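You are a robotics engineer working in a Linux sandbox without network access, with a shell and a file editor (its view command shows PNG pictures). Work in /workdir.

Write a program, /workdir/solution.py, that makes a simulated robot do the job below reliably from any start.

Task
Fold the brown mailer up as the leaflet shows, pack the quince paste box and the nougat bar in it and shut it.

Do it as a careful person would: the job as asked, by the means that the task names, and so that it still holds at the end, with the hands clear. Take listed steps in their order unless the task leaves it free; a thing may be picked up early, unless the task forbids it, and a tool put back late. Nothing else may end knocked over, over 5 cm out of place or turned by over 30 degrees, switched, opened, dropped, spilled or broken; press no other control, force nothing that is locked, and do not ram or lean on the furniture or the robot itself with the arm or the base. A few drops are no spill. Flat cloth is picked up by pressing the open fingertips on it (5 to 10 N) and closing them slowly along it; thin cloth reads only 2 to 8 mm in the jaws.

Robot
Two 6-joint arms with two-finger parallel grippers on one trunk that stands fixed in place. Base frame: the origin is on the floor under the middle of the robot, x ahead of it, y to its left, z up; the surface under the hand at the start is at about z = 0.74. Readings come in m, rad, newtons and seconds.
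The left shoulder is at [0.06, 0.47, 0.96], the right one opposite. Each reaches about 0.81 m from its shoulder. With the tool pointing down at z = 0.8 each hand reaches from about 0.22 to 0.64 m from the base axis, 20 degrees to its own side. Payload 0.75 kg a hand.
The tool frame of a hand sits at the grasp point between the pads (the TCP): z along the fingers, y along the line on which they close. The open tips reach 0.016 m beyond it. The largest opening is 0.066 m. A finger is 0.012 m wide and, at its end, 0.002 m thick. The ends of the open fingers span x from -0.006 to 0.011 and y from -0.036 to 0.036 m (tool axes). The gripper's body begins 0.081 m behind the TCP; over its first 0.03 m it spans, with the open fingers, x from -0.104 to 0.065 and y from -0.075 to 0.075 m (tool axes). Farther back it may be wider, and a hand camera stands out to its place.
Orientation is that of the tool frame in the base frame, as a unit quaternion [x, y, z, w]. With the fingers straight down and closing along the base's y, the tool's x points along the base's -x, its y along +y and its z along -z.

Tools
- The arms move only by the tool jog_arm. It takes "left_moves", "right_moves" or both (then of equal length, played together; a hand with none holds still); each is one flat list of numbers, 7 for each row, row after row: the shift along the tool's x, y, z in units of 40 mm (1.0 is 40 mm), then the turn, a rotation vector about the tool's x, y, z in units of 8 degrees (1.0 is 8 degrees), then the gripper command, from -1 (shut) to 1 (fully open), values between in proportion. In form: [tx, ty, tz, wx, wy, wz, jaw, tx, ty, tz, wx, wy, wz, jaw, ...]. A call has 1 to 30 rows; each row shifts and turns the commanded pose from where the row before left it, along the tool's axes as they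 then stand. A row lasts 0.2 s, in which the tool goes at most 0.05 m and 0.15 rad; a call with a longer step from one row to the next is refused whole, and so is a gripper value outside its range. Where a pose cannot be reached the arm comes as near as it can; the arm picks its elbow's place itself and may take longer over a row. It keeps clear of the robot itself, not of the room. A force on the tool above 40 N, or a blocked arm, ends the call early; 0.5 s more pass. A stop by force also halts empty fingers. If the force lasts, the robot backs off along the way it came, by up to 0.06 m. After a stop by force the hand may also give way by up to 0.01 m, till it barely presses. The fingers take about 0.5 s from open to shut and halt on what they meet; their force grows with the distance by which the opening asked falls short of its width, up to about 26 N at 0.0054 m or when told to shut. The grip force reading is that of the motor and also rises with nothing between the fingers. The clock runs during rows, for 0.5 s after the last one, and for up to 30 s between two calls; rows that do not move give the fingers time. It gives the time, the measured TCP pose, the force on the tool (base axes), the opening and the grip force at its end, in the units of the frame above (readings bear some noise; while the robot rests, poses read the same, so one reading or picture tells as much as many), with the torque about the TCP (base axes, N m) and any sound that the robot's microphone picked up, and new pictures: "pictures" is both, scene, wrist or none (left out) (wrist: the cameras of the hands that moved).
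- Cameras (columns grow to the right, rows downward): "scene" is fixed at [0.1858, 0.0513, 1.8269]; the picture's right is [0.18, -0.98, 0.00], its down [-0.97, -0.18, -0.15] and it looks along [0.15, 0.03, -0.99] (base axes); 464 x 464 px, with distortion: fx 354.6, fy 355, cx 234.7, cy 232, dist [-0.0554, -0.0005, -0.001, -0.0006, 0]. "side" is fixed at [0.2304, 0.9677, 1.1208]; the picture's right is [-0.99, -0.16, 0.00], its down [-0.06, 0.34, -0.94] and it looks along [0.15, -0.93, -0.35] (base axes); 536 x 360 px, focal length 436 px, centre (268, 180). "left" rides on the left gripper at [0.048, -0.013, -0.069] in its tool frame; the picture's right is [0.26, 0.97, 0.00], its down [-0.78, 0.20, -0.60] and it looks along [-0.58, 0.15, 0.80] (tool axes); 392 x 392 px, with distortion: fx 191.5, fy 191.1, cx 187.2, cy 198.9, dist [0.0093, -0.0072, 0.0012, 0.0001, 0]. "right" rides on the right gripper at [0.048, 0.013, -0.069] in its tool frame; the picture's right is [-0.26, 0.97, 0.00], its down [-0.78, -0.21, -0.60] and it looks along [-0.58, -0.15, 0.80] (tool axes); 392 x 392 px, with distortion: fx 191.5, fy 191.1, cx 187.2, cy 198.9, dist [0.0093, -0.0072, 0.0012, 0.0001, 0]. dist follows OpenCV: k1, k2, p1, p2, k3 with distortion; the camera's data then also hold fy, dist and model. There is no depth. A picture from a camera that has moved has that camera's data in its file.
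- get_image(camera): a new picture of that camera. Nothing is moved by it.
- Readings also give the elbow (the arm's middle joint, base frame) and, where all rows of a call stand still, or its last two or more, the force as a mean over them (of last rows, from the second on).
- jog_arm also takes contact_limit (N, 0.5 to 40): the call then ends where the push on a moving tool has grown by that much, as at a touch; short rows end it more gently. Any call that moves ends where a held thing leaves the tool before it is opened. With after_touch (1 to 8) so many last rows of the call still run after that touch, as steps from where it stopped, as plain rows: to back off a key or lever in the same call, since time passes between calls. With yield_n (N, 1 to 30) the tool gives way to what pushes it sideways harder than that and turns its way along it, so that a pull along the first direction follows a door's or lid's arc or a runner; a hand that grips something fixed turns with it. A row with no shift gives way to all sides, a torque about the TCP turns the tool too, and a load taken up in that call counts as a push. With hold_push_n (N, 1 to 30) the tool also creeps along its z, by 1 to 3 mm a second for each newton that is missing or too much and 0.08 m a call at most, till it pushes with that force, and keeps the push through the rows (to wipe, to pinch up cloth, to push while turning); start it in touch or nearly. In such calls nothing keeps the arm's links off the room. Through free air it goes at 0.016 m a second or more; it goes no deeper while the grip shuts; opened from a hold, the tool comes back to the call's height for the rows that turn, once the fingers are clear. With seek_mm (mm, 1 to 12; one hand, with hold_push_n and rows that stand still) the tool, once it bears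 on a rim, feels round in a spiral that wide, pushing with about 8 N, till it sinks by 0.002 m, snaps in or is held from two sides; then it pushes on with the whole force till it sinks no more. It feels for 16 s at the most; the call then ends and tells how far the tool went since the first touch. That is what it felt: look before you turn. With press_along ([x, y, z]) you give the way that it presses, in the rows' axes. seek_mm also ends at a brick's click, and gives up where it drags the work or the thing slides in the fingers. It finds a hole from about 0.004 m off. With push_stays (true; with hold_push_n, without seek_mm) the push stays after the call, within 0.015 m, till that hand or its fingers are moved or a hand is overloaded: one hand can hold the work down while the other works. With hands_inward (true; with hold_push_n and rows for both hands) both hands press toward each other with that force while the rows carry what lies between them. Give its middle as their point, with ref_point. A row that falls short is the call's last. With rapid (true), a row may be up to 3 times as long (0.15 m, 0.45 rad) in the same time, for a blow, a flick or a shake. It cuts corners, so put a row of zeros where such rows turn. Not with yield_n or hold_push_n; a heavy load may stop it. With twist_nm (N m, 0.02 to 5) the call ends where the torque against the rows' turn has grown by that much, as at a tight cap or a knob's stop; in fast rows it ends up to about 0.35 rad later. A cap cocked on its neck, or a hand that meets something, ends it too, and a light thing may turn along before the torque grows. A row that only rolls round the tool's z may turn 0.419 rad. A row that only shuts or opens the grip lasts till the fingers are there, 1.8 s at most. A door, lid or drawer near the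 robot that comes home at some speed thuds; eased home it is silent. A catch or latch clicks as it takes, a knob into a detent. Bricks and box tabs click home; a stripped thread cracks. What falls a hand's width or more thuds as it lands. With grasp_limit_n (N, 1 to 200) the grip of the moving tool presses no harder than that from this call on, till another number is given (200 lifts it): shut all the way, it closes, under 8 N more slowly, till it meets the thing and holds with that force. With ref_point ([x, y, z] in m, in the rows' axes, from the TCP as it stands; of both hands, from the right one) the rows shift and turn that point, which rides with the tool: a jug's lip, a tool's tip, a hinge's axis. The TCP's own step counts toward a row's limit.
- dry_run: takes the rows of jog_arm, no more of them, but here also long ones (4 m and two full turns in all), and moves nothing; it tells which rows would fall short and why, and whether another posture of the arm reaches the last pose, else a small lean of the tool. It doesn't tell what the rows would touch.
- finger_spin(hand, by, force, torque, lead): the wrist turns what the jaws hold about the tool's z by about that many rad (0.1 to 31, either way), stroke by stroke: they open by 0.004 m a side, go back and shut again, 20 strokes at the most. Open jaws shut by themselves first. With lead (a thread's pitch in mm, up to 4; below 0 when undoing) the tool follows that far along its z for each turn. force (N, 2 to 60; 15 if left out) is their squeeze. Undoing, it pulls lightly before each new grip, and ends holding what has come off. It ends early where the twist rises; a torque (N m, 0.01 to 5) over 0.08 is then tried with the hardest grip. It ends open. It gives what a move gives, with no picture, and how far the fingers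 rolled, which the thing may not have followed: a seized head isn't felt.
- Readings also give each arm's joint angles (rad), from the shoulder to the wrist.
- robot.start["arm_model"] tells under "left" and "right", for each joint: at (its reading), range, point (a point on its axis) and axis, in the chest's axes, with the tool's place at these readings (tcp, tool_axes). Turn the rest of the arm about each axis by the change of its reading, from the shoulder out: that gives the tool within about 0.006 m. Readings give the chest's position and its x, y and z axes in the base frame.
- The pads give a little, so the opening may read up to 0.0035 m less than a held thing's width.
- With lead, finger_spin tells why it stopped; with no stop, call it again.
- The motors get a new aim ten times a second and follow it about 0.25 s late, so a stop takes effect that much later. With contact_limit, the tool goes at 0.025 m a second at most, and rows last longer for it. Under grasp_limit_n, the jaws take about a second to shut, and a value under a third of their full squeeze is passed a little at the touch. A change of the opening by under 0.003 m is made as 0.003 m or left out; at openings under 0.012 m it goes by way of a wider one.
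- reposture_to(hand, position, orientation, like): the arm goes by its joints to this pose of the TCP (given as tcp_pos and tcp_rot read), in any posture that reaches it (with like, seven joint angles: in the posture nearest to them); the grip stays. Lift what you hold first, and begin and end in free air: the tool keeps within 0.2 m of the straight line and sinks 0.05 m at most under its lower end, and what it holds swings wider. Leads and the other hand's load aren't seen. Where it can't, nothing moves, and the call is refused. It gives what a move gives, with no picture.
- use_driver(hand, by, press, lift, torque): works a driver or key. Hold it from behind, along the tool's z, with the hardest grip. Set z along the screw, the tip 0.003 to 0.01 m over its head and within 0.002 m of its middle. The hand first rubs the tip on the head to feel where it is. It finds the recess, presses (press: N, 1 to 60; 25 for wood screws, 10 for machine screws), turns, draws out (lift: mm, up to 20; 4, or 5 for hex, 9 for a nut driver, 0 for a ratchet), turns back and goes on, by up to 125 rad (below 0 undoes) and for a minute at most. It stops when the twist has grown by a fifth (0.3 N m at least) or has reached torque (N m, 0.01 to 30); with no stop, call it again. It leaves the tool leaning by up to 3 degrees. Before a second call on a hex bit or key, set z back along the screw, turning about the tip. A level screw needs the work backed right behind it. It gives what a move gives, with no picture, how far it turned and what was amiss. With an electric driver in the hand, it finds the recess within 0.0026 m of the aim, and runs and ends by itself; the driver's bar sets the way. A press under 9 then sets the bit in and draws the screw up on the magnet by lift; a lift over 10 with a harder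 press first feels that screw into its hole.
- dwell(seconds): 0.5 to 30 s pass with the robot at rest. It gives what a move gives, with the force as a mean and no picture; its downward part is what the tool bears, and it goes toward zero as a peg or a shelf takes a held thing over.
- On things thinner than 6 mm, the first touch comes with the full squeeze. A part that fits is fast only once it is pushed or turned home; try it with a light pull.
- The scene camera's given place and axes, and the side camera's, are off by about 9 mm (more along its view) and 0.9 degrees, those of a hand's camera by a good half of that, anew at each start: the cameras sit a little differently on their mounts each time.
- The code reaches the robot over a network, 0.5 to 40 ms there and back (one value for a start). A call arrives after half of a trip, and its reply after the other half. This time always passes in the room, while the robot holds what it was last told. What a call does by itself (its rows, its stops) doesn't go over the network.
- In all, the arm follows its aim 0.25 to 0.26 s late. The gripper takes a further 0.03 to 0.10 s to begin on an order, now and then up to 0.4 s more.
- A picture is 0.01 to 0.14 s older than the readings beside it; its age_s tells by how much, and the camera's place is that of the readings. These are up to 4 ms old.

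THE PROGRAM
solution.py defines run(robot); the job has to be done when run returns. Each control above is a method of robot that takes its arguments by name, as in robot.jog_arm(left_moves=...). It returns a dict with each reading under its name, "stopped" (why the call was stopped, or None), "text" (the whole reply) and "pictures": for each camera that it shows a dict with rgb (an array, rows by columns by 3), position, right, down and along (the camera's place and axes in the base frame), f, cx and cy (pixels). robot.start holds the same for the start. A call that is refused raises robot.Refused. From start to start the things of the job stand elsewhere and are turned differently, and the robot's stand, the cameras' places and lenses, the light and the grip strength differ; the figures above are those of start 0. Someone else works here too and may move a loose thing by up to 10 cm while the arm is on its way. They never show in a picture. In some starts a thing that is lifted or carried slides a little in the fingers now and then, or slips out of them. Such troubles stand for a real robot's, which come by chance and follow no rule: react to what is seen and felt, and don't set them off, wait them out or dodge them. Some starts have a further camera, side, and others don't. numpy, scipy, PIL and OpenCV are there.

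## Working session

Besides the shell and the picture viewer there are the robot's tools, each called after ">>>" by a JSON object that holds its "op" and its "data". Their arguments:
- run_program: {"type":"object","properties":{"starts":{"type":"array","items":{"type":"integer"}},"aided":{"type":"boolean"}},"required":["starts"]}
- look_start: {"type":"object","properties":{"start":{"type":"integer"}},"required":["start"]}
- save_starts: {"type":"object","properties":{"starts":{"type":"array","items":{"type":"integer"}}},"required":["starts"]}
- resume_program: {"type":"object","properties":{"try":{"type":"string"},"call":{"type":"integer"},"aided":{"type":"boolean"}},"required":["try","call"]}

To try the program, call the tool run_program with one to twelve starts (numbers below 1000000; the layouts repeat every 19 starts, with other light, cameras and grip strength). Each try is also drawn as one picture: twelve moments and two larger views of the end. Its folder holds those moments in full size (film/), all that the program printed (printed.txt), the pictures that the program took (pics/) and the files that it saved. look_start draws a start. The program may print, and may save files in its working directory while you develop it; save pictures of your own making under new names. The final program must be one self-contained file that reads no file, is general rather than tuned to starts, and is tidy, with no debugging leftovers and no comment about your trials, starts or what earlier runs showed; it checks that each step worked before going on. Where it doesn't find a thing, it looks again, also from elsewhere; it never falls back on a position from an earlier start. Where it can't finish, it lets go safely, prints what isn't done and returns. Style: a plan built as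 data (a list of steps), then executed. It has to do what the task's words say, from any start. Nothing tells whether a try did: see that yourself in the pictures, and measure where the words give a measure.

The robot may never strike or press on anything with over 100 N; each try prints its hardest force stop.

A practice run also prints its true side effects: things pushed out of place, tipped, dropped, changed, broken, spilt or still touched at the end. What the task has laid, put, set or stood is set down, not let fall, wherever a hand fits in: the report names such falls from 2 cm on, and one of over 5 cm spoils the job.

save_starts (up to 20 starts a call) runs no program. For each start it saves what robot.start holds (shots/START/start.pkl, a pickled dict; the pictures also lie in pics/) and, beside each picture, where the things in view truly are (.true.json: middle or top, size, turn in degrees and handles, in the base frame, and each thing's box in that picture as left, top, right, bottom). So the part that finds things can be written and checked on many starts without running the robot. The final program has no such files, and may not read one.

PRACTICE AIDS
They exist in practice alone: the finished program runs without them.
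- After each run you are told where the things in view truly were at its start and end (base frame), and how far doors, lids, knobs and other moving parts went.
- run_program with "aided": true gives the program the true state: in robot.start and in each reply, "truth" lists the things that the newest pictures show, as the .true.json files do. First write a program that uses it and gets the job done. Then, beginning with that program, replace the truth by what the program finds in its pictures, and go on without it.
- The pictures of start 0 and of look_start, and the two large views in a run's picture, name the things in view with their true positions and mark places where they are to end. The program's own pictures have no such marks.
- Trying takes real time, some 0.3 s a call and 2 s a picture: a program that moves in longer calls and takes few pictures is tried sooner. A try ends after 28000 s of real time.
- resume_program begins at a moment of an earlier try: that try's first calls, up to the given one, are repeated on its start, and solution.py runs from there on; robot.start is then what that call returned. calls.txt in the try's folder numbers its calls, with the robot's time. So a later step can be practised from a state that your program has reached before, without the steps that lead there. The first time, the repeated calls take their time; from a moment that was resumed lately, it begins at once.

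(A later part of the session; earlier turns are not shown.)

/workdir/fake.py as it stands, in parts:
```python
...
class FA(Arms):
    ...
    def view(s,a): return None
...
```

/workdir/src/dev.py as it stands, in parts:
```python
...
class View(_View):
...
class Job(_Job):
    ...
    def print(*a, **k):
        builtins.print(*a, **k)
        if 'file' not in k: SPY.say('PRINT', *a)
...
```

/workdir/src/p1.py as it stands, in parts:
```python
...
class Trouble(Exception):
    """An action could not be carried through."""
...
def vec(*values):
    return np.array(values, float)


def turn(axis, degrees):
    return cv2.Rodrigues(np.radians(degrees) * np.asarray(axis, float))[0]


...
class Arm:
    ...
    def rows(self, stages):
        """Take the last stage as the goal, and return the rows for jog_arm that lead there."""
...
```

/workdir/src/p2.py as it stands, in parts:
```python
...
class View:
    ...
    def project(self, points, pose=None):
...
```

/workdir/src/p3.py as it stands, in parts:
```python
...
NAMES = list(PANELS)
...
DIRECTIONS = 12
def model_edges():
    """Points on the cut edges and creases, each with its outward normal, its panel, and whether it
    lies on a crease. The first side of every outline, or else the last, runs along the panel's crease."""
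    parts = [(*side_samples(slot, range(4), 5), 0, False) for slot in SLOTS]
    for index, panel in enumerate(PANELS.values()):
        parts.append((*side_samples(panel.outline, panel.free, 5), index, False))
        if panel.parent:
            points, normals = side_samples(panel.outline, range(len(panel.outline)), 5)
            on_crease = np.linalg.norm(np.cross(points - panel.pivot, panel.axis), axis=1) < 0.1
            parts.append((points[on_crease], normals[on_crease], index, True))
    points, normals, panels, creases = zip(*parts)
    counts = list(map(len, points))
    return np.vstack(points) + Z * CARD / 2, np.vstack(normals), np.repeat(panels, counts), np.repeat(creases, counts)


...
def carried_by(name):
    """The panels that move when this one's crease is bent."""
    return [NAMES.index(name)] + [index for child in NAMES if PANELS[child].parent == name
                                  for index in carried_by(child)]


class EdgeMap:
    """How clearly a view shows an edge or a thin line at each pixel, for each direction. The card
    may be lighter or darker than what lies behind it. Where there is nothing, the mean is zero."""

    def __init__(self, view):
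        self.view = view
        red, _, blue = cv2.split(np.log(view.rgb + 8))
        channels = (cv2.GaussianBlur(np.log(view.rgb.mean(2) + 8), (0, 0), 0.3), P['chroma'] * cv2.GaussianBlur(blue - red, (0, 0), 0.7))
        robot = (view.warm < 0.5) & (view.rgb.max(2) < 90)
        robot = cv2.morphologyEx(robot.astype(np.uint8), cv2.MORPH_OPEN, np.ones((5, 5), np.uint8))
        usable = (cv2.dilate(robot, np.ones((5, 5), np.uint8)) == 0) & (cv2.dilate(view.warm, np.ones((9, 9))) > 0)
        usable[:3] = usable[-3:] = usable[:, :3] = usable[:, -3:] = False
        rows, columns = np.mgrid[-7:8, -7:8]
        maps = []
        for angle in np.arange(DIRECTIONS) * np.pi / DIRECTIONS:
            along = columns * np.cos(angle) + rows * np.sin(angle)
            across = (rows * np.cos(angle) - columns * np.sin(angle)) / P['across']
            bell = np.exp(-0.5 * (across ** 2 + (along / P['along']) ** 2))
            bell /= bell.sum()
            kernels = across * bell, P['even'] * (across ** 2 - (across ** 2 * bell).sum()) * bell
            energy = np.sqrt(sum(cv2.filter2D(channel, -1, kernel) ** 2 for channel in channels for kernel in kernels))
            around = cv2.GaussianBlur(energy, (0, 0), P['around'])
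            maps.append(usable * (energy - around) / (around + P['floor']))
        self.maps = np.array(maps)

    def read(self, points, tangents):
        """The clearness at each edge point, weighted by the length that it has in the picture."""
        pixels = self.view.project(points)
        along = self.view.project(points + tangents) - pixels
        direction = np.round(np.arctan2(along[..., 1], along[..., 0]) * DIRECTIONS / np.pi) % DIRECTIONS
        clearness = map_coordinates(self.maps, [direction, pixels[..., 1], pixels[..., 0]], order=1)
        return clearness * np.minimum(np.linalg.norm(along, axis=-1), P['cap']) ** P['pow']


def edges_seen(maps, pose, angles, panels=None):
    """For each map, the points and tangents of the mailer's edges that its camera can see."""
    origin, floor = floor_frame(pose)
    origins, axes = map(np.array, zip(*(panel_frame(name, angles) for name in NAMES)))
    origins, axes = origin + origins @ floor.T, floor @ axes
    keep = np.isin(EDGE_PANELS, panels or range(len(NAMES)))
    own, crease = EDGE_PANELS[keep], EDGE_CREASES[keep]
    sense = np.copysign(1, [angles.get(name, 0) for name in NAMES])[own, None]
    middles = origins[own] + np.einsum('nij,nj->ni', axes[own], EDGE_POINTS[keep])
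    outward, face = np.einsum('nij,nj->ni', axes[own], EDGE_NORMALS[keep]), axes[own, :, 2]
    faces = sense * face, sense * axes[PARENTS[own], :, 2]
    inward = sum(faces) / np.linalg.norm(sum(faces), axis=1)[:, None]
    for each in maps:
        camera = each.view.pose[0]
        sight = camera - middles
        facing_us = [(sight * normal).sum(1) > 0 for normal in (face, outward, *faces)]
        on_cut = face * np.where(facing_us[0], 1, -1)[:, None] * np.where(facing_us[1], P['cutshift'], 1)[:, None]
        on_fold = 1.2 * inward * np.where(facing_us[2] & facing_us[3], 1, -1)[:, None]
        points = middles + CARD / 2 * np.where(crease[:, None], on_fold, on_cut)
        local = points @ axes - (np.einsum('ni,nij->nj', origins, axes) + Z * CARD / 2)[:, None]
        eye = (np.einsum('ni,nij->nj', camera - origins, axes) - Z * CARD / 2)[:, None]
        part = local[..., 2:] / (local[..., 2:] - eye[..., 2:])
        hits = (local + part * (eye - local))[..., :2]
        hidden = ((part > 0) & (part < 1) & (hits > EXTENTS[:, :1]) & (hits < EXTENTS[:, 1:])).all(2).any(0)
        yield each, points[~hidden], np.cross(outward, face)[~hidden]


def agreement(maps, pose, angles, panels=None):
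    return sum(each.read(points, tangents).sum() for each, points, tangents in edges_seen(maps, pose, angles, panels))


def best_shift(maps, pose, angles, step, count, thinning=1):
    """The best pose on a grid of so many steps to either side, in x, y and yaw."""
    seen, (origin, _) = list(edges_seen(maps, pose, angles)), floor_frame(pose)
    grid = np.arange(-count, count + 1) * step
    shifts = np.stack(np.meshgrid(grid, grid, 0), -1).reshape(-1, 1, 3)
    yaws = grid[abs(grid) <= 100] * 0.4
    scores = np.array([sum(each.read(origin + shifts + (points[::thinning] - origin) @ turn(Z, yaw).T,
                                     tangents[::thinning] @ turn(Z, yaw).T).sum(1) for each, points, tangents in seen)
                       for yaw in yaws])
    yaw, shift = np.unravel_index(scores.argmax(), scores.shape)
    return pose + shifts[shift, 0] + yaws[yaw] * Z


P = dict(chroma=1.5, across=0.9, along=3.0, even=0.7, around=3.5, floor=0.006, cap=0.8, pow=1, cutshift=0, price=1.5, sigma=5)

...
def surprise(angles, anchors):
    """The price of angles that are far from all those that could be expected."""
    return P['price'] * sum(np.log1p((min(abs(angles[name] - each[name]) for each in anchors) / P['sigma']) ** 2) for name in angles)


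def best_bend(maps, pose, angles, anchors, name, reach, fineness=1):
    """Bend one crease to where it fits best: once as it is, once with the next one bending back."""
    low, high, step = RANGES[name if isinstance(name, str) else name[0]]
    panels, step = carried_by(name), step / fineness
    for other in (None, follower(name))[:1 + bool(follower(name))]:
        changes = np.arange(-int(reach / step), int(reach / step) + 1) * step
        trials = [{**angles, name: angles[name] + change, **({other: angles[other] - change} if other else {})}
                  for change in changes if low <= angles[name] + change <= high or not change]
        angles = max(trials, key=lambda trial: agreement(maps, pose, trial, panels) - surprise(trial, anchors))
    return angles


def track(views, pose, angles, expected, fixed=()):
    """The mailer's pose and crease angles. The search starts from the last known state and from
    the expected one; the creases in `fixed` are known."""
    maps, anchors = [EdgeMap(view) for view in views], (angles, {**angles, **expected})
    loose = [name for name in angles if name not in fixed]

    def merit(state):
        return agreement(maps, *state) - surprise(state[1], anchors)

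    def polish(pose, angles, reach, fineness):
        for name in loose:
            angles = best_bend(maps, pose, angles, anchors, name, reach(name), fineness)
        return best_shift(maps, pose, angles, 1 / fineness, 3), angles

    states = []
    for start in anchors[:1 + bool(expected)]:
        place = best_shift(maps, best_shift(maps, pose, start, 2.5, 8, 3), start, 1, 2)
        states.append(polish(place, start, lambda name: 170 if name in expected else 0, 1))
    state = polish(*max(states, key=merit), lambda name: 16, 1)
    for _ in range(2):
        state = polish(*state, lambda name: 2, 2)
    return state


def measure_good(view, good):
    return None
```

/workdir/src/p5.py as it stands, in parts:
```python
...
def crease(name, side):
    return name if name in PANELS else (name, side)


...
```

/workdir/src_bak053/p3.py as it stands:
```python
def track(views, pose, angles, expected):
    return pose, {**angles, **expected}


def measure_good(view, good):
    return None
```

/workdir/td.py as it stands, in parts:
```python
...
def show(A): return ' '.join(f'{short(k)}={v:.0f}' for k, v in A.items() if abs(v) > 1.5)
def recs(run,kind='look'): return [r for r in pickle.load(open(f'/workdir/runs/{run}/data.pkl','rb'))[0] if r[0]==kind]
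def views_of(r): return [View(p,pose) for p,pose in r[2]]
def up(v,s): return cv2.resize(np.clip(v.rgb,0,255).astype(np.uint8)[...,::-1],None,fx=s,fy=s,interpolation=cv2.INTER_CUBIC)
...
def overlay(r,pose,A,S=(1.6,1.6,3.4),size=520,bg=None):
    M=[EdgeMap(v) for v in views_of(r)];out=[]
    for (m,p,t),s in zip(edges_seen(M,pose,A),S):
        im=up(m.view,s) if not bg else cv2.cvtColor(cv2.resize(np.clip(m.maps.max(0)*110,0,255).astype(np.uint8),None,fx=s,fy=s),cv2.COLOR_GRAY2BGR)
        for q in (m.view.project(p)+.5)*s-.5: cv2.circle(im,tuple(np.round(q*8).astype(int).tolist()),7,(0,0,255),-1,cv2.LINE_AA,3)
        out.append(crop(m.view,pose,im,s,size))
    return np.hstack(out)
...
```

```bash
cd /workdir && cat src/p1.py; cat sm.sh; cat lg.sh
```

```text
"""Fold the brown mailer, pack the quince paste box and the nougat bar in it and shut it.

The job is the list PLAN at the end of this file. Each step has an action and a test. After every
action the cameras measure the mailer's place and the angles of its creases, and the step is
repeated if its test fails.

Lengths are in mm, forces in N, joint angles in rad and all other angles in degrees. The mailer's
frame has its origin on the table under the middle of its floor, with x toward the lid. Actions
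are written for the left side and mirrored for the right.
"""
from collections import namedtuple

import cv2
import numpy as np
from scipy.ndimage import map_coordinates
from scipy.optimize import least_squares
from scipy.spatial.transform import Rotation


class Trouble(Exception):
    """An action could not be carried through."""


# ---------------------------------------------------------------------------------------------
# Geometry

X, Y, Z = np.eye(3)
NO_FORCE = np.zeros(3)
TABLE = 740.0

# A waypoint: the point between the fingertips, the tool's axes, the opening of the jaws (None
# keeps it) and the force that the fingertips are to exert.
Way = namedtuple('Way', 'point axes gap force', defaults=(None, NO_FORCE))


def vec(*values):
    return np.array(values, float)


def turn(axis, degrees):
    return cv2.Rodrigues(np.radians(degrees) * np.asarray(axis, float))[0]


def rotvec(matrix):
    return Rotation.from_matrix(matrix).as_rotvec()


def slope(direction, degrees):
    """The level unit vector `direction`, raised by an angle."""
    return direction * np.cos(np.radians(degrees)) + Z * np.sin(np.radians(degrees))


def lean(azimuth, tilt, roll):
    """Tool axes: fingers down, rolled about the vertical, then tilted to point toward azimuth."""
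    return turn(turn(Z, azimuth) @ -Y, tilt) @ turn(Z, roll) @ np.diag([-1.0, 1, -1])


def facing(outward, tilt, finger=1):
    """Tool axes that close along `outward`, tilted inward, with that finger on the outside."""
    z, y = -slope(outward, 90 - tilt), finger * slope(outward, -tilt)
    return np.c_[np.cross(y, z), y, z]


def by_finger(point, axes, finger, gap, force=NO_FORCE):
    """The waypoint that puts the tip of one finger (+1 or -1 along the tool's y) at a point."""
    return Way(point - axes[:, 1] * finger * gap / 2, axes, gap, force)


# ---------------------------------------------------------------------------------------------
# The arms

SIDES = {'left': 1, 'right': -1}
OPEN = 66.0


class Arm:
    """One arm: its kinematics, its measured errors, and the commands that offset its softness."""

    LIMITS = np.array([[-3.054, -1.815, 0.035, -3.054, -1.833, -3.054],
                       [3.054, 1.222, 3.107, 3.054, 2.199, 3.054]])
    UPPER, FORE, HAND = vec(59.55, 0, 300), 300.0, 199.7
    TIP = vec(3.5, 0, 13.7)
    STIFFNESS = vec(185, 280, 240, 100, 120, 60)
    SAG = np.radians([0, -0.181, -0.116, -0.5, -0.3, 0])
    FRICTION = np.radians([0.17, 0.45, 0.52, 0.22, 0.285, 0.22])
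    LOADED_FRICTION = np.radians([0, 0.103, 0, 0, 0, 0])
    # Spread of the errors: camera place and turn, joint offsets, base place and turn.
    ERROR_SPREAD = np.r_[[4] * 3, [0.01] * 3, [0.03] * 6, [6] * 3, [0.01] * 3]

    def __init__(self, name, reply):
        self.name, self.side = name, SIDES[name]
        self.shoulder = vec(60, 470 * self.side, 960)
        self.errors = np.zeros(18)
        self.read(reply)
        place, axes = camera_pose(reply['pictures'][name])
        _, _, tcp, tool = self.chain(self.joints)
        self.mount = (place - tcp) @ tool, tool.T @ axes
        self.gap = OPEN
        self.trend = np.zeros(6)
        self.stay()

    def read(self, reply):
        tcp = 1000 * np.array(reply[self.name + '_tcp_pos'])
        self.joints = self.inverse(tcp, Rotation.from_quat(reply[self.name + '_tcp_rot']).as_matrix())
        if self.joints is None:
            self.joints = np.delete(reply[self.name + '_joint angles'], 2)
        self.width = 1000 * reply[self.name + '_grip_width']
        self.load = np.linalg.norm(reply[self.name + '_contact_force'])

    def chain(self, q):
        """Points and axes of the joints, the TCP and the tool's axes at joint angles q."""
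        spin, q = -self.side * Z, np.degrees(q)
        base = turn(spin, q[0])
        upper = base @ turn(Y, q[1])
        fore = upper @ turn(Y, q[2])
        rolled = fore @ turn(spin, q[3])
        hand = rolled @ turn(Y, q[4])
        elbow = self.shoulder + upper @ self.UPPER
        wrist = elbow + fore[:, 2] * self.FORE
        points = np.repeat([self.shoulder, elbow, wrist], 2, axis=0)
        axes = np.array([spin, base[:, 1], base[:, 1], fore @ spin, rolled[:, 1], hand @ spin])
        return points, axes, wrist + hand[:, 2] * self.HAND, hand @ turn(spin, q[5])

    def inverse(self, tcp, tool):
        wrist = tcp - tool[:, 2] * self.HAND - self.shoulder
        a, b, d = np.linalg.norm(self.UPPER), self.FORE, np.linalg.norm(wrist)
        if d >= a + b:
            return None
        heading, tilt = np.arctan2(wrist[1], wrist[0]), np.arccos(wrist[2] / d)
        upper = tilt - np.arccos((a * a + d * d - b * b) / (2 * a * d)) - np.arcsin(self.UPPER[0] / a)
        fore = tilt + np.arccos((b * b + d * d - a * a) / (2 * b * d))
        rest = (turn(Z, np.degrees(heading)) @ turn(Y, np.degrees(fore))).T @ tool
        return vec(-self.side * heading, upper, fore - upper,
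                   -self.side * np.arctan2(rest[1, 2], rest[0, 2]), np.arccos(np.clip(rest[2, 2], -1, 1)),
                   -self.side * np.arctan2(rest[2, 1], -rest[2, 0]))

    def true_tool(self, q, errors):
        _, _, tcp, tool = self.chain(q + errors[6:12])
        foot, twist = self.shoulder - 160 * Z, cv2.Rodrigues(errors[15:])[0]
        return foot + twist @ (tcp - foot) + errors[12:15], twist @ tool

    def camera(self, q, errors):
        tcp, tool = self.true_tool(q, errors)
        return tcp + tool @ (self.mount[0] + errors[:3]), tool @ cv2.Rodrigues(errors[3:6])[0] @ self.mount[1]

    def fingertips(self, q):
        tcp, tool = self.true_tool(q, self.errors)
        return tcp + tool @ self.TIP, tool

    def solve(self, point, axes):
        """The joint readings at which the fingertips truly have this pose."""
        foot, twist = self.shoulder - 160 * Z, cv2.Rodrigues(self.errors[15:])[0]
        q = self.inverse(foot + (point - axes @ self.TIP - self.errors[12:15] - foot) @ twist, twist.T @ axes)
        if q is not None:
            q = q - self.errors[6:12]
            if (q > self.LIMITS[0] + 0.01).all() and (q < self.LIMITS[1] - 0.01).all():
                return q
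        raise Trouble(f'the {self.name} hand cannot reach its place')

    def command_for(self, q, force, trend):
        """The TCP command that holds joint angles q against weight, friction and a force."""
        points, axes, tcp, tool = self.chain(q)
        masses = ((7.84, points[0:4].mean(0), 2), (7.84, points[2:6].mean(0), 4),
                  (8.82, points[4] + tool @ vec(-10, 0, 90), 6))
        weight = np.zeros(6)
        for newtons, centre, joints in masses:
            weight[:joints] -= newtons * np.cross(axes, centre - points)[:joints, 2] / 1000
        load = np.cross(axes, tcp + tool @ self.TIP - points) @ force / 1000
        friction = trend * (self.FRICTION + self.LOADED_FRICTION * abs(weight))
        return self.chain(q + self.SAG * weight + friction + load / self.STIFFNESS)[2:]

    def stay(self):
        """Take the place where the arm has come to rest as its goal."""
        self.aim, self.force = self.joints, np.zeros(3)
        self.goal = self.fingertips(self.joints)
        self.command = self.command_for(self.joints, self.force, 0)

    def stages(self, ways, step, sweep):
        """Joint angles, force and opening on the way through the waypoints, step and sweep apart."""
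        stages, (point, axes), force, gap = [], self.goal, self.force, self.gap
        for way in ways:
            shift, spin = way.point - point, rotvec(axes.T @ way.axes)
            count = max(1, int(np.ceil(max(np.linalg.norm(shift) / step,
                                           np.degrees(np.linalg.norm(spin)) / sweep) - 1e-6)))
            gap = gap if way.gap is None else way.gap
            for part in np.arange(1, count + 1) / count:
                q = self.solve(point + shift * part, axes @ cv2.Rodrigues(spin * part)[0])
                stages.append((q, force + (way.force - force) * part, gap))
            point, axes, force = way.point, way.axes, way.force
        return stages

    def rows(self, stages):
        """Take the last stage as the goal, and return the rows for jog_arm that lead there."""
        self.goal, (_, self.force, self.gap) = self.fingertips(stages[-1][0]), stages[-1]
        rows = []
        for q, force, gap in stages:
            self.trend = np.clip(self.trend + np.degrees(q - self.aim) / 0.1, -1, 1)
            (start, tool), self.aim = self.command, q
            self.command = self.command_for(q, force, self.trend)
            shift, spin = self.command[0] - start, rotvec(tool.T @ self.command[1])
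            count = max(1, int(np.ceil(max(np.linalg.norm(shift) / 49, np.linalg.norm(spin) / 0.148))))
            for _ in range(count):
                rows.append([*(shift @ tool / count / 40), *(np.degrees(spin) / count / 8), 2 * gap / OPEN - 1])
                tool = tool @ cv2.Rodrigues(spin / count)[0]
        return rows

    def route(self, ways):
        """Waypoints in straight lines, with the wrist's joints turning evenly on the way."""
        route, point, start = [], self.goal[0], self.aim
        for way in ways:
            end = self.solve(way.point, way.axes)
            count = 1 + int(max(np.linalg.norm(way.point - point) / 34, abs(end - start).max() / 0.11))
            for part in np.arange(1, count + 1) / count:
                axes = self.fingertips(start + (end - start) * part)[1]
                route.append(way._replace(point=point + (way.point - point) * part, axes=axes))
            point, start = way.point, end
        return route


class Arms:
    """Both arms, moved through waypoints in the base frame."""

    def __init__(self, robot):
        self.robot = robot
        self.arm = {side: Arm(name, robot.start) for name, side in SIDES.items()}
        self.heard = ''

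    def call(self, tool, **arguments):
        try:
            reply = getattr(self.robot, tool)(**arguments)
        except self.robot.Refused as refusal:
            raise Trouble(f'{tool} was refused: {refusal}') from None
        for arm in self.arm.values():
            arm.read(reply)
        self.heard += str(reply.get('heard') or '')
        return reply

    def move(self, ways, step=30, sweep=7.5, resumes=3, **options):
        """Lead each arm in `ways` through its waypoints. A held card that snaps away in the
        fingers ends the call; so many times, both arms then go on to their goals."""
        stages = {arm: arm.stages(ways[arm], step, sweep) for arm in ways}
        rows = {arm: arm.rows(stages[arm]) for arm in ways}
        goals = {arm: [Way(*arm.goal, arm.gap, arm.force)] * 2 for arm in self.arm.values()}
        count = max(map(len, rows.values()))
        for arm in rows:
            rows[arm] += [[0] * 6 + rows[arm][-1][6:]] * (count - len(rows[arm]))
        for first in range(0, count, 30):
            moves = {arm.name + '_moves': np.ravel(rows[arm][first:first + 30]).tolist() for arm in rows}
            reply = self.call('jog_arm', pictures='none', **moves, **options)
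            if reply['stopped'] or 'out of reach' in reply['text']:
                for arm in self.arm.values() if reply['stopped'] else ways:
                    arm.stay()
                if resumes and 'held thing' in str(reply['stopped']):
                    return self.move(goals, step, sweep, resumes - 1)
                raise Trouble(reply['stopped'] or 'a hand fell short of its place')

    def travel(self, ways):
        self.move({arm: arm.route(ways[arm]) for arm in ways}, step=45, sweep=10)

    def settle(self, arm):
        """Send the command as a whole pose, so that the robot's and this program's agree."""
        tcp, tool = arm.command
        self.call('reposture_to', hand=arm.name, position=(tcp / 1000).tolist(),
                  orientation=Rotation.from_matrix(tool).as_quat().tolist(),
                  like=np.insert(arm.aim, 2, 0).tolist())

    def wait(self, seconds):
        self.call('dwell', seconds=seconds)

    def view(self, arm):
        picture = self.robot.get_image(camera=arm.name)['pictures'][arm.name]
        return View(picture, arm.camera(arm.joints, arm.errors))


# sm.sh run : one-line-per-step summary
grep -E "^(STEP|NEED|PRINT|END|CAL|Trace)|STOP" runs/$1/out.txt | grep -v "held thing" | sed -E 's/^STEP ([0-9]+) .* call ([0-9]+) .*/\n\1@\2/; s/^NEED (.*) call.*/[\1]/; s/slide the mailer into place/slide/' | cut -c1-150 | tr '\n' ' '; echo
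# lg.sh run from to : compact log
awk "/STEP $2 /,/STEP $3 |END/" runs/$1/out.txt | sed -E 's/ jog / /; s/stopped in row//; s/the commanded pose is now the( measured)?( one)?//; s/\(the readings are from after the stop\)?//' | cut -c1-${4:-130}
```

```bash
cd /workdir && export OMP_NUM_THREADS=1 && cat > t6.py <<'E'
exec(open('td.py').read())
R=recs('056_start5')
for i,r in enumerate(R): print(i,r[1][0],r[6][0],show(r[6][1]))
E
python t6.py
```

```text
0 0 [341. -81.  -3.] 
1 1 [341. -81.  -3.] 
2 2 [341. -81.  -3.] 
3 3 [326. -17.  -3.] 
4 3 [327. -19.  -3.] wR=12
5 3 [325. -19.  -4.] B=44 wR=10
6 4 [381. -17.  -3.] B=40 wR=10
7 4 [384. -19.  -1.] F=15 B=40 wR=10
8 4 [385. -21.   0.] F=32 B=40 wR=10
9 4 [387. -22.   2.] F=90 B=40 feL=-21 feR=-21 wR=10
10 5 [377. -18.   1.] F=89 B=40 feL=-21 feR=-21 wR=10
11 5 [381. -16.   0.] F=89 B=95 L=-49 feL=-21 beL=-44 feR=-21 beR=-44 wR=9
12 6 [380. -17.   0.] F=83 B=82 L=-48 feL=86 beL=87 feR=-21 beR=-44 wR=10
13 7 [380. -18.   0.] F=83 B=79 L=-48 feL=86 beL=87 feR=85 beR=87 wR=10
14 8 [381. -20.   0.] F=87 B=92 L=-50 feL=85 beL=87 feR=85 beR=87 wR=9
15 8 [381. -20.  -1.] F=87 B=91 L=-50 feL=85 beL=87 iL=24 feR=85 beR=87 wR=9
16 8 [380. -18.  -1.] F=88 B=90 L=-50 feL=90 beL=90 oL=90 tL=90 iL=89 feR=85 beR=87 wR=10
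17 9 [382. -20.  -1.] F=88 B=90 L=-50 feL=90 beL=90 oL=90 tL=90 iL=89 feR=85 beR=87 wR=10 iR=27
18 9 [382. -24.  -1.] F=89 B=90 L=-50 feL=90 beL=90 oL=90 tL=90 iL=89 feR=90 beR=90 wR=10 oR=90 tR=93 iR=87
19 10 [377. -16.   0.] F=89 B=90 L=-50 feL=90 beL=90 oL=90 tL=90 iL=89 feR=90 beR=90 wR=10 oR=90 tR=92 iR=87
20 10 [375. -15.   1.] F=90 B=90 L=-51 feL=90 beL=90 wL=92 oL=90 tL=90 iL=89 feR=90 beR=90 wR=10 oR=90 tR=92 iR=87
21 11 [376. -17.   0.] F=90 B=90 L=-52 feL=90 beL=90 wL=92 oL=90 tL=90 iL=89 feR=90 beR=90 wR=92 oR=90 tR=92 iR=87
22 12 [363.  20.  -2.] F=90 B=90 L=-50 feL=90 beL=90 wL=91 oL=90 tL=90 iL=89 feR=90 beR=90 wR=91 oR=90 tR=92 iR=87
23 12 [365.  20.  -1.] F=90 B=90 L=-50 feL=90 beL=90 wL=91 oL=90 tL=90 iL=89 feR=90 beR=90 wR=91 oR=90 tR=92 iR=87
24 13 [363.  21.  -1.] F=89 B=90 L=-50 feL=90 beL=90 wL=91 oL=90 tL=90 iL=89 feR=90 beR=90 wR=91 oR=90 tR=92 iR=87
25 14 [363.  20.  -1.] F=90 B=91 L=8 T=59 feL=90 beL=90 wL=92 oL=90 tL=90 iL=89 feR=90 beR=90 wR=91 oR=90 tR=93 iR=87
26 15 [363.  20.  -1.] F=89 B=91 L=92 T=88 feL=90 beL=90 wL=92 oL=90 tL=90 iL=89 feR=90 beR=90 wR=91 oR=90 tR=93 iR=86
```

```bash
cd /workdir && export OMP_NUM_THREADS=1 && cat > t6.py <<'E'
exec(open('td.py').read())
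R=recs(sys.argv[1]); r=R[int(sys.argv[2])]; pose,A=r[6]
S=(4,4,6)
M=[EdgeMap(v) for v in views_of(r)];rows=[]
for dots in (0,1):
  out=[]
  for (m,p,t),s in list(zip(edges_seen(M,pose,A),S))[:2]:
    im=up(m.view,s)
    if dots:
      for q in (m.view.project(p)+.5)*s-.5: cv2.circle(im,tuple(np.round(q*8).astype(int).tolist()),10,(0,0,255),-1,cv2.LINE_AA,3)
    c=(m.view.project(vec(pose[0]+10,pose[1]+(40 if len(out)==0 else -40),780))+.5)*s
    x,y=np.clip(c-350,0,np.array(im.shape[1::-1])-700).astype(int)
    out.append(im[y:y+700,x:x+700])
  rows.append(np.hstack(out))
cv2.imwrite('v.png',np.vstack(rows))
E
python t6.py 056_start5 14
```

```text
(no output)
```

View /workdir/v.png

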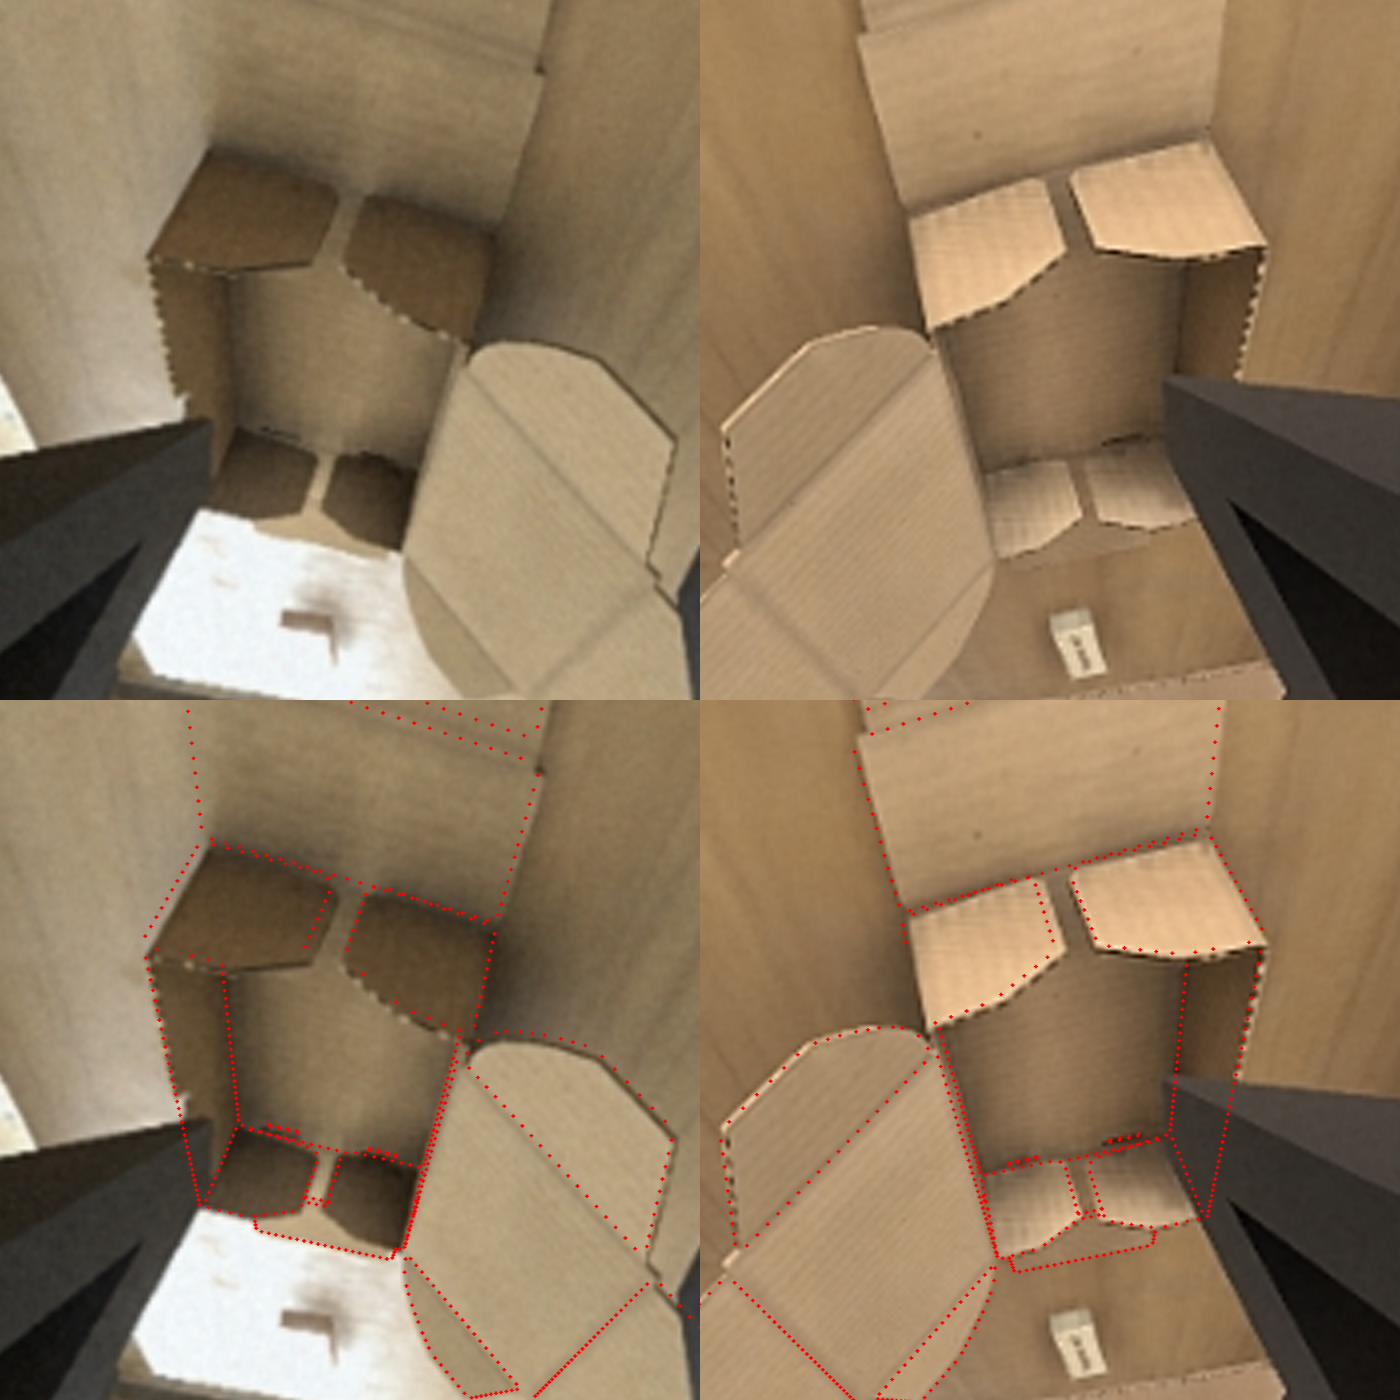

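```bash
cd /workdir && export OMP_NUM_THREADS=1 && cp src/p3.py p3_v1.py && python - <<'E'
s=open('src/p3.py').read()
s=s.replace('''    """Points on the cut edges and creases, each with its outward normal, its panel, and whether it
    lies on a crease. The first side of every outline, or else the last, runs along the panel's crease."""''','''    """Points on the cut edges and creases, each with its outward normal, its panel, and whether it
    lies on a crease."""''')
s=s.replace('''may be lighter or darker than what lies behind it. Where there is nothing, the mean is zero."""''','''may be lighter or darker than what lies behind it. The value is negative where there is no
    edge, and zero where the robot is in the way."""''')
s=s.replace("maps.append(usable * (energy - around) / (around + P['floor']))","maps.append(usable * ((energy - around) / (around + P['floor']) - P['base']))")
a=s.index('    def read(self, points'); b=s.index('def edges_seen')
s=s[:a]+'''    def cells(self, points, tangents):
        """Direction, row and column of each edge point, and its weight by its length in the picture."""
        pixels = self.view.project(points)
        along = self.view.project(points + tangents) - pixels
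        direction = np.round(np.arctan2(along[..., 1], along[..., 0]) * DIRECTIONS / np.pi) % DIRECTIONS
        return np.array([direction, pixels[..., 1], pixels[..., 0]]), np.minimum(np.linalg.norm(along, axis=-1), P['cap'])

    def read(self, points, tangents):
        cells, weights = self.cells(points, tangents)
        return map_coordinates(self.maps, cells, order=1) * weights

    def without(self, points, tangents):
        """A copy that is blank along these edges, so that no other edge is matched with them."""
        rest = copy(self)
        rest.maps = self.maps.copy()
        cells, _ = self.cells(points + np.arange(-2, 3)[:, None, None] * tangents, tangents)
        direction, row, column = np.round(cells.reshape(3, -1, 1)).astype(int) + np.mgrid[-1:2, -1:2, -1:2].reshape(3, 1, -1)
        rest.maps[direction % DIRECTIONS, row.clip(0, rest.maps.shape[1] - 1), column.clip(0, rest.maps.shape[2] - 1)] = 0
        return rest


'''+s[b:]
s=s.replace("on_fold = 1.2 * inward","on_fold = P['fold'] * inward")
s=s.replace('''def best_shift(''','''def unexplained(maps, pose, angles, panels):
    """The maps without the edges of these panels."""
    return [each.without(points, tangents) for each, points, tangents in edges_seen(maps, pose, angles, panels)]


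def whole_agreement(maps, pose, angles):
    total = 0
    for index in range(len(NAMES)):
        total += agreement(maps, pose, angles, [index])
        maps = unexplained(maps, pose, angles, [index])
    return total


def best_shift(''')
s=s.replace("yaws = grid[abs(grid) <= 100] * 0.4","yaws = grid[abs(grid) <= 40] * 0.4")
s=s.replace("price=1.5, sigma=5)","price=1.5, sigma=5, base=0.2, fold=1.0)")
s=s.replace('''    panels, step = carried_by(name), step / fineness
''','''    panels, step = carried_by(name), step / fineness
    maps = unexplained(maps, pose, angles, [index for index in range(len(NAMES)) if index not in panels])
    if fineness == 1 and agreement(maps, pose, angles, panels) < P['lost']:
        reach = 170
''')
s=s.replace("fold=1.0)","fold=1.0, lost=-3)")
s=s.replace("return agreement(maps, *state) - surprise","return whole_agreement(maps, *state) - surprise")
s=s.replace('''        place = best_shift(maps, best_shift(maps, pose, start, 2.5, 8, 3), start, 1, 2)
''','''        places = [best_shift(maps, best_shift(maps, near, start, 2.5, count, 3), start, 1, 2)
                  for near, count in ((pose, 8), (best_shift(maps[-1:], pose, start, 5, 24, 4), 3))]
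        place = max(places, key=lambda place: agreement(maps, place, start))
''')
open('src/p3.py','w').write(s)
s=open('src/p1.py').read()
s=s.replace("from collections import namedtuple\n","from collections import namedtuple\nfrom copy import copy\n")
open('src/p1.py','w').write(s)
E
time python t5.py 056_start5,056_start11,053_start14
```

```text
056_start5 1 s1 [0. 0. 0.] feL=4/-0
056_start5 2 s2 [ 0. -1.  0.] feR=4/-0
056_start5 3 s3 [ 0.5 -1.5 -0.1] feR=4/0
056_start5 5 s3 [ 0.5 -1.   0.2] feR=4/0
056_start5 6 s4 [ 0.  -0.5 -0.6] B=44/40 L=-7/-1 T=4/0
056_start5 8 s4 [ 0.5 -0.5 -0.2] T=5/0
056_start5 9 s4 [ 1.  -1.5  0.2] feL=-26/-21
056_start5 10 s5 [ 0.5 -0.5  0. ] T=6/0
056_start5 11 s5 [-0.5 -1.  -0.6] B=90/95
056_start5 12 s6 [ 0.5 -1.5 -0.8] feL=90/86
056_start5 13 s7 [ 1.  -0.5 -0.8] feL=92/86 beL=95/87 oL=4/0 beR=92/87
056_start5 14 s8 [ 0.5  0.  -0.8] feL=92/85
056_start5 15 s8 [0.5 0.5 0. ] feL=92/85 beL=91/87 wL=4/0 tL=30/-0 iL=-7/24 beR=91/87
056_start5 16 s8 [ 2.   0.  -0.6] T=4/0 wL=4/0 beR=94/87 oR=4/0
056_start5 17 s9 [-0.5 -1.5  0. ] feR=90/85 beR=93/87 oR=6/0
056_start5 18 s9 [ 0.  -1.5 -0.2] feR=85/90
056_start5 25 s14 [ 1.   0.5 -0.4] wL=95/92
056_start11 4 s3 [-0.5  1.5  0.2] L=-4/0
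056_start11 6 s3 [-1.5  1.5  0. ] T=6/-1 wL=14/10
056_start11 7 s4 [-1.5  1.  -0.1] B=45/41 L=-7/-0 T=6/-1 beR=-4/0
056_start11 8 s4 [-1.5  1.5  0. ] T=5/-1 wR=4/0
056_start11 9 s4 [-1.5  1.  -0.4] feL=-32/-28
056_start11 10 s5 [-1.   1.   0.2] wR=5/0
056_start11 11 s5 [-1.   2.  -0.2] B=90/97
056_start11 13 s6 [ 1.5  1.5 -0.8] F=80/84 beL=98/88 feR=-33/-28 oR=5/0
056_start11 14 s7 [-1.  1.  0.] beR=92/87
056_start11 15 s8 [-1.   1.5  0. ] T=4/-1 feL=90/85 beL=92/88
056_start11 16 s8 [-0.5  1.  -0.4] feL=89/85 beL=93/88 feR=90/86
056_start11 17 s8 [ 0.   2.  -0.6] T=4/-1 feL=84/90 wL=13/10
056_start11 18 s9 [-1.   1.  -0.4] feR=89/85 oR=5/0 iR=-2/8
056_start11 24 s13 [-1.   1.5  0. ] wR=92/88
056_start11 25 s14 [-2.5  1.   0.2] B=87/91 L=2/-5 T=53/58
056_start11 26 s15 [-1.5  1.  -0.4] wR=92/87
056_start11 27 s15 [-2.   0.  -0.2]
053_start14 0 s9 [-0.5 -1.5 -0.3] beR=91/86
053_start14 1 s9 [ 0.  -1.5  0. ] oR=5/0
053_start14 2 s9 [-0.5 -1.5  0. ] tR=5/59 iR=95/40
053_start14 3 s9 [-1.5 -2.   0.4] beR=82/86
053_start14 4 s9 [ 0.  -1.   0.4] beR=85/90
053_start14 5 s10 [-1.  -1.   0.4] T=-5/0
053_start14 6 s11 [-1.  -0.5 -0.4] T=-4/0
053_start14 7 s12 [ 0.  -0.5 -0.2] wL=95/91
053_start14 10 s14 [-1.5 -0.5  0. ] wL=95/91
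053_start14 11 s15 [-1.  -0.5  0. ] T=50/46
053_start14 12 s15 [-2.  -0.5  0.4] T=50/47
053_start14 13 s15 [-87.  200.5 -26.8] L=91/50 T=88/47 tR=92/82 iR=87/97
69 pose mean [-1.6  2.8 -0.5] sd [10.4 24.   3.2] t 13.4 23.2
w 0.9±1.8  B 0.0±0.9  F 0.0±0.5  fe 0.0±0.0  L 0.9±1.5  be 0.0±0.0  i 0.0±0.1  o 0.0±0.0  t 0.0±0.1  T -0.1±2.7
real	7m56.560s
user	14m47.930s
sys	0m39.197s
```

```bash
cd /workdir && export OMP_NUM_THREADS=1 && python - <<'E'
s=open('src/p3.py').read()
a=s.index('def track('); b=s.index('def measure_good')
s=s[:a]+'''def clarity(maps, pose, angles):
    """The mean clearness of the mailer's edges, where the robot does not hide them."""
    seen = list(edges_seen(maps, pose, angles))
    values = np.concatenate([each.read(points, tangents) for each, points, tangents in seen])
    weights = np.concatenate([each.cells(points, tangents)[1] for each, points, tangents in seen])
    return values.sum() / (weights[values != 0].sum() + 50)


def track(views, pose, angles, expected, fixed=()):
    """The mailer's pose and crease angles. The search starts from the last known state and from
    the expected one, first near the last pose and then all over the table. The creases in `fixed`
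    are known."""
    maps, anchors = [EdgeMap(view) for view in views], (angles, {**angles, **expected})
    loose = [name for name in angles if name not in fixed]

    def merit(state):
        return whole_agreement(maps, *state) - surprise(state[1], anchors)

    def polish(pose, angles, reach, fineness):
        for name in loose:
            angles = best_bend(maps, pose, angles, anchors, name, reach(name), fineness)
        return best_shift(maps, pose, angles, 1 / fineness, 3), angles

    for far in (False, True):
        states = []
        for start in anchors[:1 + bool(expected)]:
            place = best_shift(maps[-1:], pose, start, 5, 45, 4) if far else pose
            place = best_shift(maps, best_shift(maps, place, start, 2.5, 8, 3), start, 1, 2)
            states.append(polish(place, start, lambda name: 170 if name in expected else 0, 1))
        state = polish(*max(states, key=merit), lambda name: 16, 1)
        for _ in range(2):
            state = polish(*state, lambda name: 2, 2)
        if clarity(maps, *state) > P['clear']:
            return state
    raise Trouble('the mailer is nowhere to be seen')


'''+s[b:]
s=s.replace("lost=-3)","lost=-3, clear=-9)").replace("abs(grid) <= 40]","abs(grid) <= 90]")
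open('src/p3.py','w').write(s)
E
cat > t7.py <<'E'
exec(open('td.py').read()); cv2.setNumThreads(1)
import multiprocessing as mp
def one(a):
    run,i,r=a; _,step,raw,pose,A,exp,true,est=r
    maps=[EdgeMap(v) for v in views_of(r)]; p,B=true
    good=best_shift(maps,p,B,.5,4)
    out=[clarity(maps,good,B)]
    if i%3==0:
      rng=np.random.default_rng(i); ang=rng.uniform(0,6.3); d=rng.uniform(35,100)
      out.append(clarity(maps,*track(views_of(r),p+vec(d*np.cos(ang),d*np.sin(ang),0),A,exp)))
      t=time.process_time(); q=best_shift(maps[-1:],p+vec(d*np.cos(ang),d*np.sin(ang),13),B,5,45,4)
      out+= [np.abs(q-p).max(),time.process_time()-t]
    return run,i,out
jobs=[(run,i,r) for run in sys.argv[1].split(',') for i,r in enumerate(recs(run)) if r[6]]
res=mp.Pool(2).map(one,jobs,1)
print('true clarity',np.round(sorted(o[0] for _,_,o in res),2).tolist())
for run,i,o in res:
    if len(o)>1: print(run[-3:],i,np.round(o,2).tolist(),end='; ')
E
time python t7.py 056_start5,056_start11,053_start14
```

```text
true clarity [-0.18, 0.09, 0.18, 0.21, 0.21, 0.24, 0.25, 0.25, 0.25, 0.26, 0.26, 0.26, 0.26, 0.26, 0.26, 0.26, 0.27, 0.27, 0.27, 0.27, 0.27, 0.27, 0.28, 0.28, 0.28, 0.29, 0.29, 0.29, 0.29, 0.29, 0.29, 0.29, 0.3, 0.3, 0.3, 0.3, 0.3, 0.3, 0.3, 0.3, 0.31, 0.31, 0.31, 0.31, 0.31, 0.31, 0.31, 0.32, 0.32, 0.32, 0.32, 0.33, 0.33, 0.33, 0.34, 0.34, 0.34, 0.36, 0.36, 0.37, 0.38, 0.38, 0.39, 0.39, 0.39, 0.4, 0.41, 0.41, 0.42]
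rt5 0 [0.31, -0.08, 1.17, 26.58]; rt5 3 [0.29, -0.06, 3.23, 23.83]; rt5 6 [0.33, -0.06, 1.0, 29.21]; rt5 9 [0.36, -0.09, 2.35, 29.35]; rt5 12 [0.38, -0.08, 1.53, 28.82]; rt5 15 [0.39, -0.1, 2.75, 25.34]; rt5 18 [0.4, -0.03, 2.17, 19.66]; rt5 21 [0.42, -0.02, 2.77, 19.43]; rt5 24 [0.32, -0.05, 1.47, 19.78]; t11 0 [0.28, -0.13, 1.17, 29.37]; t11 3 [0.27, -0.08, 1.77, 28.15]; t11 6 [0.27, -0.08, 1.0, 26.42]; t11 9 [0.29, -0.1, 2.65, 25.64]; t11 12 [0.28, -0.03, 1.53, 23.89]; t11 15 [0.24, -0.11, 2.25, 24.6]; t11 18 [0.31, -0.17, 2.83, 22.01]; t11 21 [0.3, 0.02, 2.23, 16.79]; t11 24 [0.31, -0.11, 3.53, 13.04]; t11 27 [0.21, -0.07, 2.36, 8.85]; t14 0 [0.29, -0.17, 1.17, 15.82]; t14 3 [0.25, -0.11, 1.77, 15.94]; t14 6 [0.34, 0.04, 1.0, 14.12]; t14 9 [0.28, -0.13, 3.5, 17.38]; t14 12 [0.26, -0.05, 5.91, 8.45]; 
real	8m54.411s
user	16m42.988s
sys	0m46.670s
```

```bash
cd /workdir && export OMP_NUM_THREADS=1 && sed -i 's/clear=-9/clear=0.12/; s/start, 5, 45, 4)/start, 5, 40, 6)/; s/abs(grid) <= 90\]/abs(grid) <= 75]/' src/p3.py && cat > t6.py <<'E'
exec(open('td.py').read())
R=recs('053_start14'); r=R[13]; print(r[3],r[6][0],show(r[6][1]))
a=overlay(r,*r[6]); r=R[2]; print(show(r[6][1]))
b=overlay(r,*r[6],S=(2.2,2.2,4.5))
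cv2.imwrite('v.png',np.vstack([a,b]))
E
python t6.py
```

```text
[380.  19.  -8.] [ 477. -164.   26.] F=91 B=91 L=50 T=47 feL=90 beL=90 wL=91 oL=90 tL=90 iL=90 feR=90 beR=90 wR=90 oR=90 tR=82 iR=97
F=88 B=89 L=-49 feL=90 beL=90 oL=90 tL=90 iL=89 feR=86 beR=86 wR=9 oR=48 tR=59 iR=40
```

View /workdir/v.png

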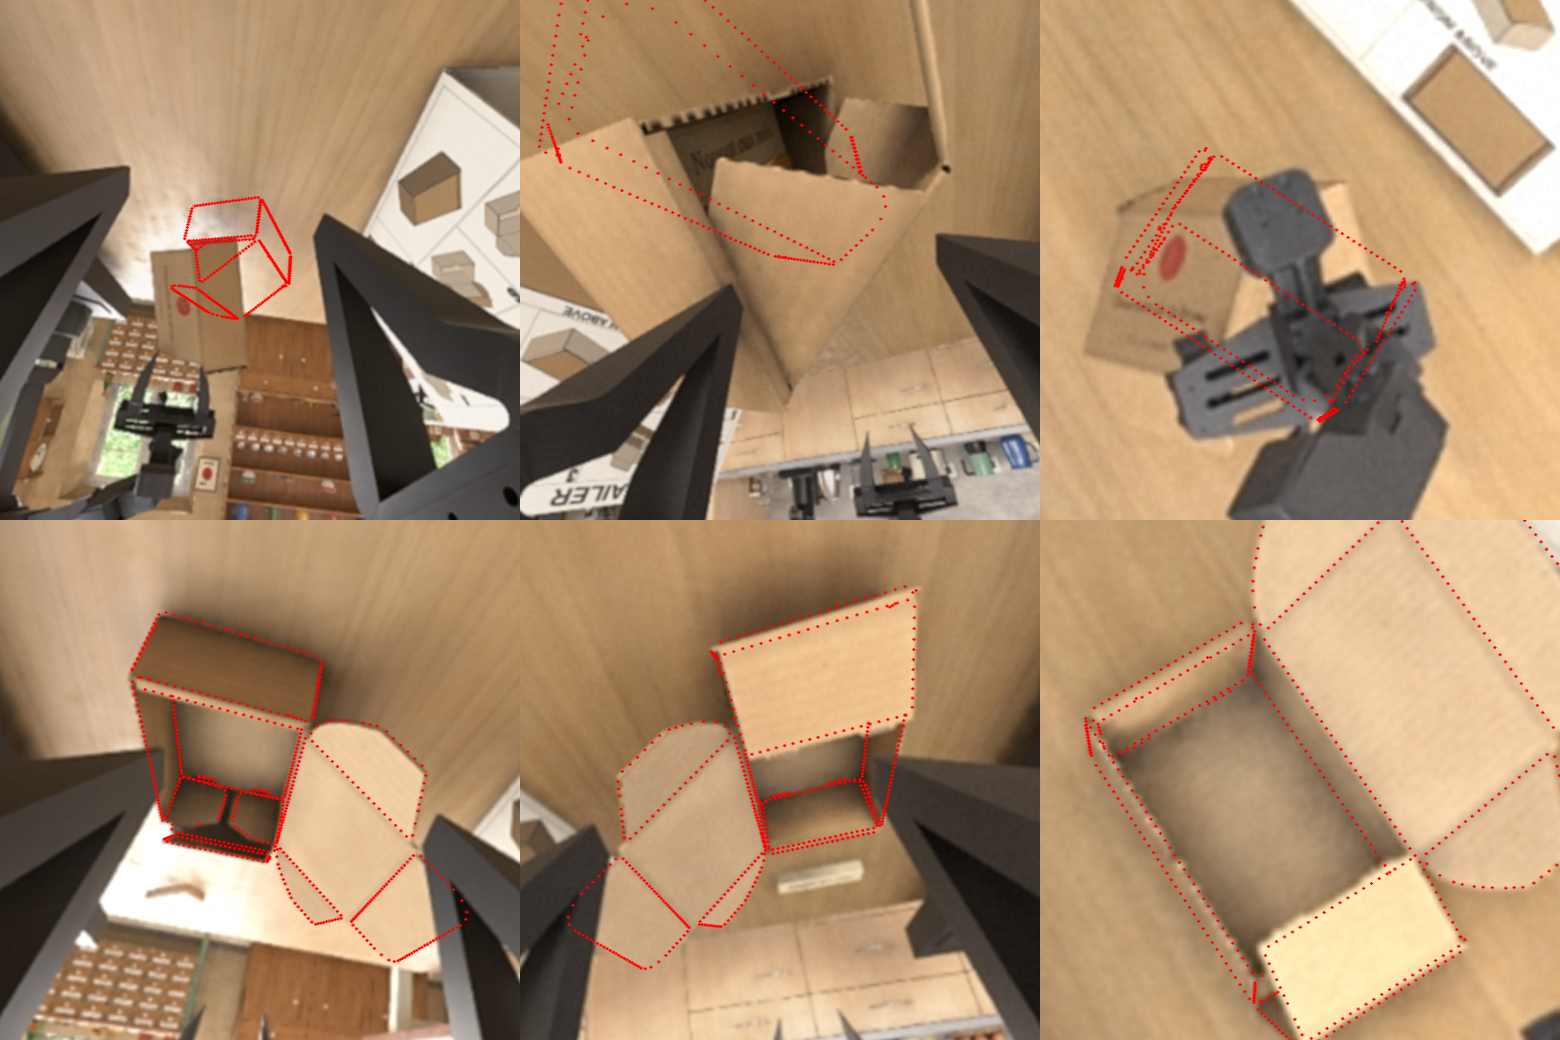

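```bash
cd /workdir && export OMP_NUM_THREADS=1 && cat > t8.py <<'E'
exec(open('td.py').read())
ims=[]
for run in sys.argv[1].split(','):
  for r in recs(run,'good'):
    v=View(*r[2]); im=up(v,1).copy(); t=r[4]
    if t:
        c=np.array([[a,b,1] for a,b in((-1,-1),(1,-1),(1,1),(-1,1))])*np.array(t[2])/2@turn(Z,t[1]).T+t[0]
        for q in v.project(c): cv2.circle(im,tuple(np.round(q).astype(int).tolist()),2,(0,0,255),-1)
    cv2.putText(im,f'{run[4:]} s{r[1][0]} {r[3][0][:3]}',(4,14),0,.5,(255,0,0)); ims.append(im)
print(len(ims)); ims=ims[:20]
while len(ims)%5: ims.append(ims[0]*0)
cv2.imwrite('v.png',np.vstack([np.hstack(ims[i:i+5]) for i in range(0,len(ims),5)]))
E
python t8.py 056_start5,056_start11; ls shots | tr '\n' ' '; ls runs | tail -30 | tr '\n' ' '
```

```text
28
0 1 10 11 12 13 14 15 16 17 18 2 3 4 5 6 7 8 9 031_start7 032_start7 033_start7 034_start7 035_start7 036_start7 037_start7 038_start7 039_start7 040_start7 041_start7 042_start7 043_start7 044_start7 045_start1 045_start14 046_start14 046_start2 047_start2 048_start14 048_start3 049_start14 050_start14 051_start14 052_start14 053_start14 054_start14 055_start14 056_start11 056_start5 
```

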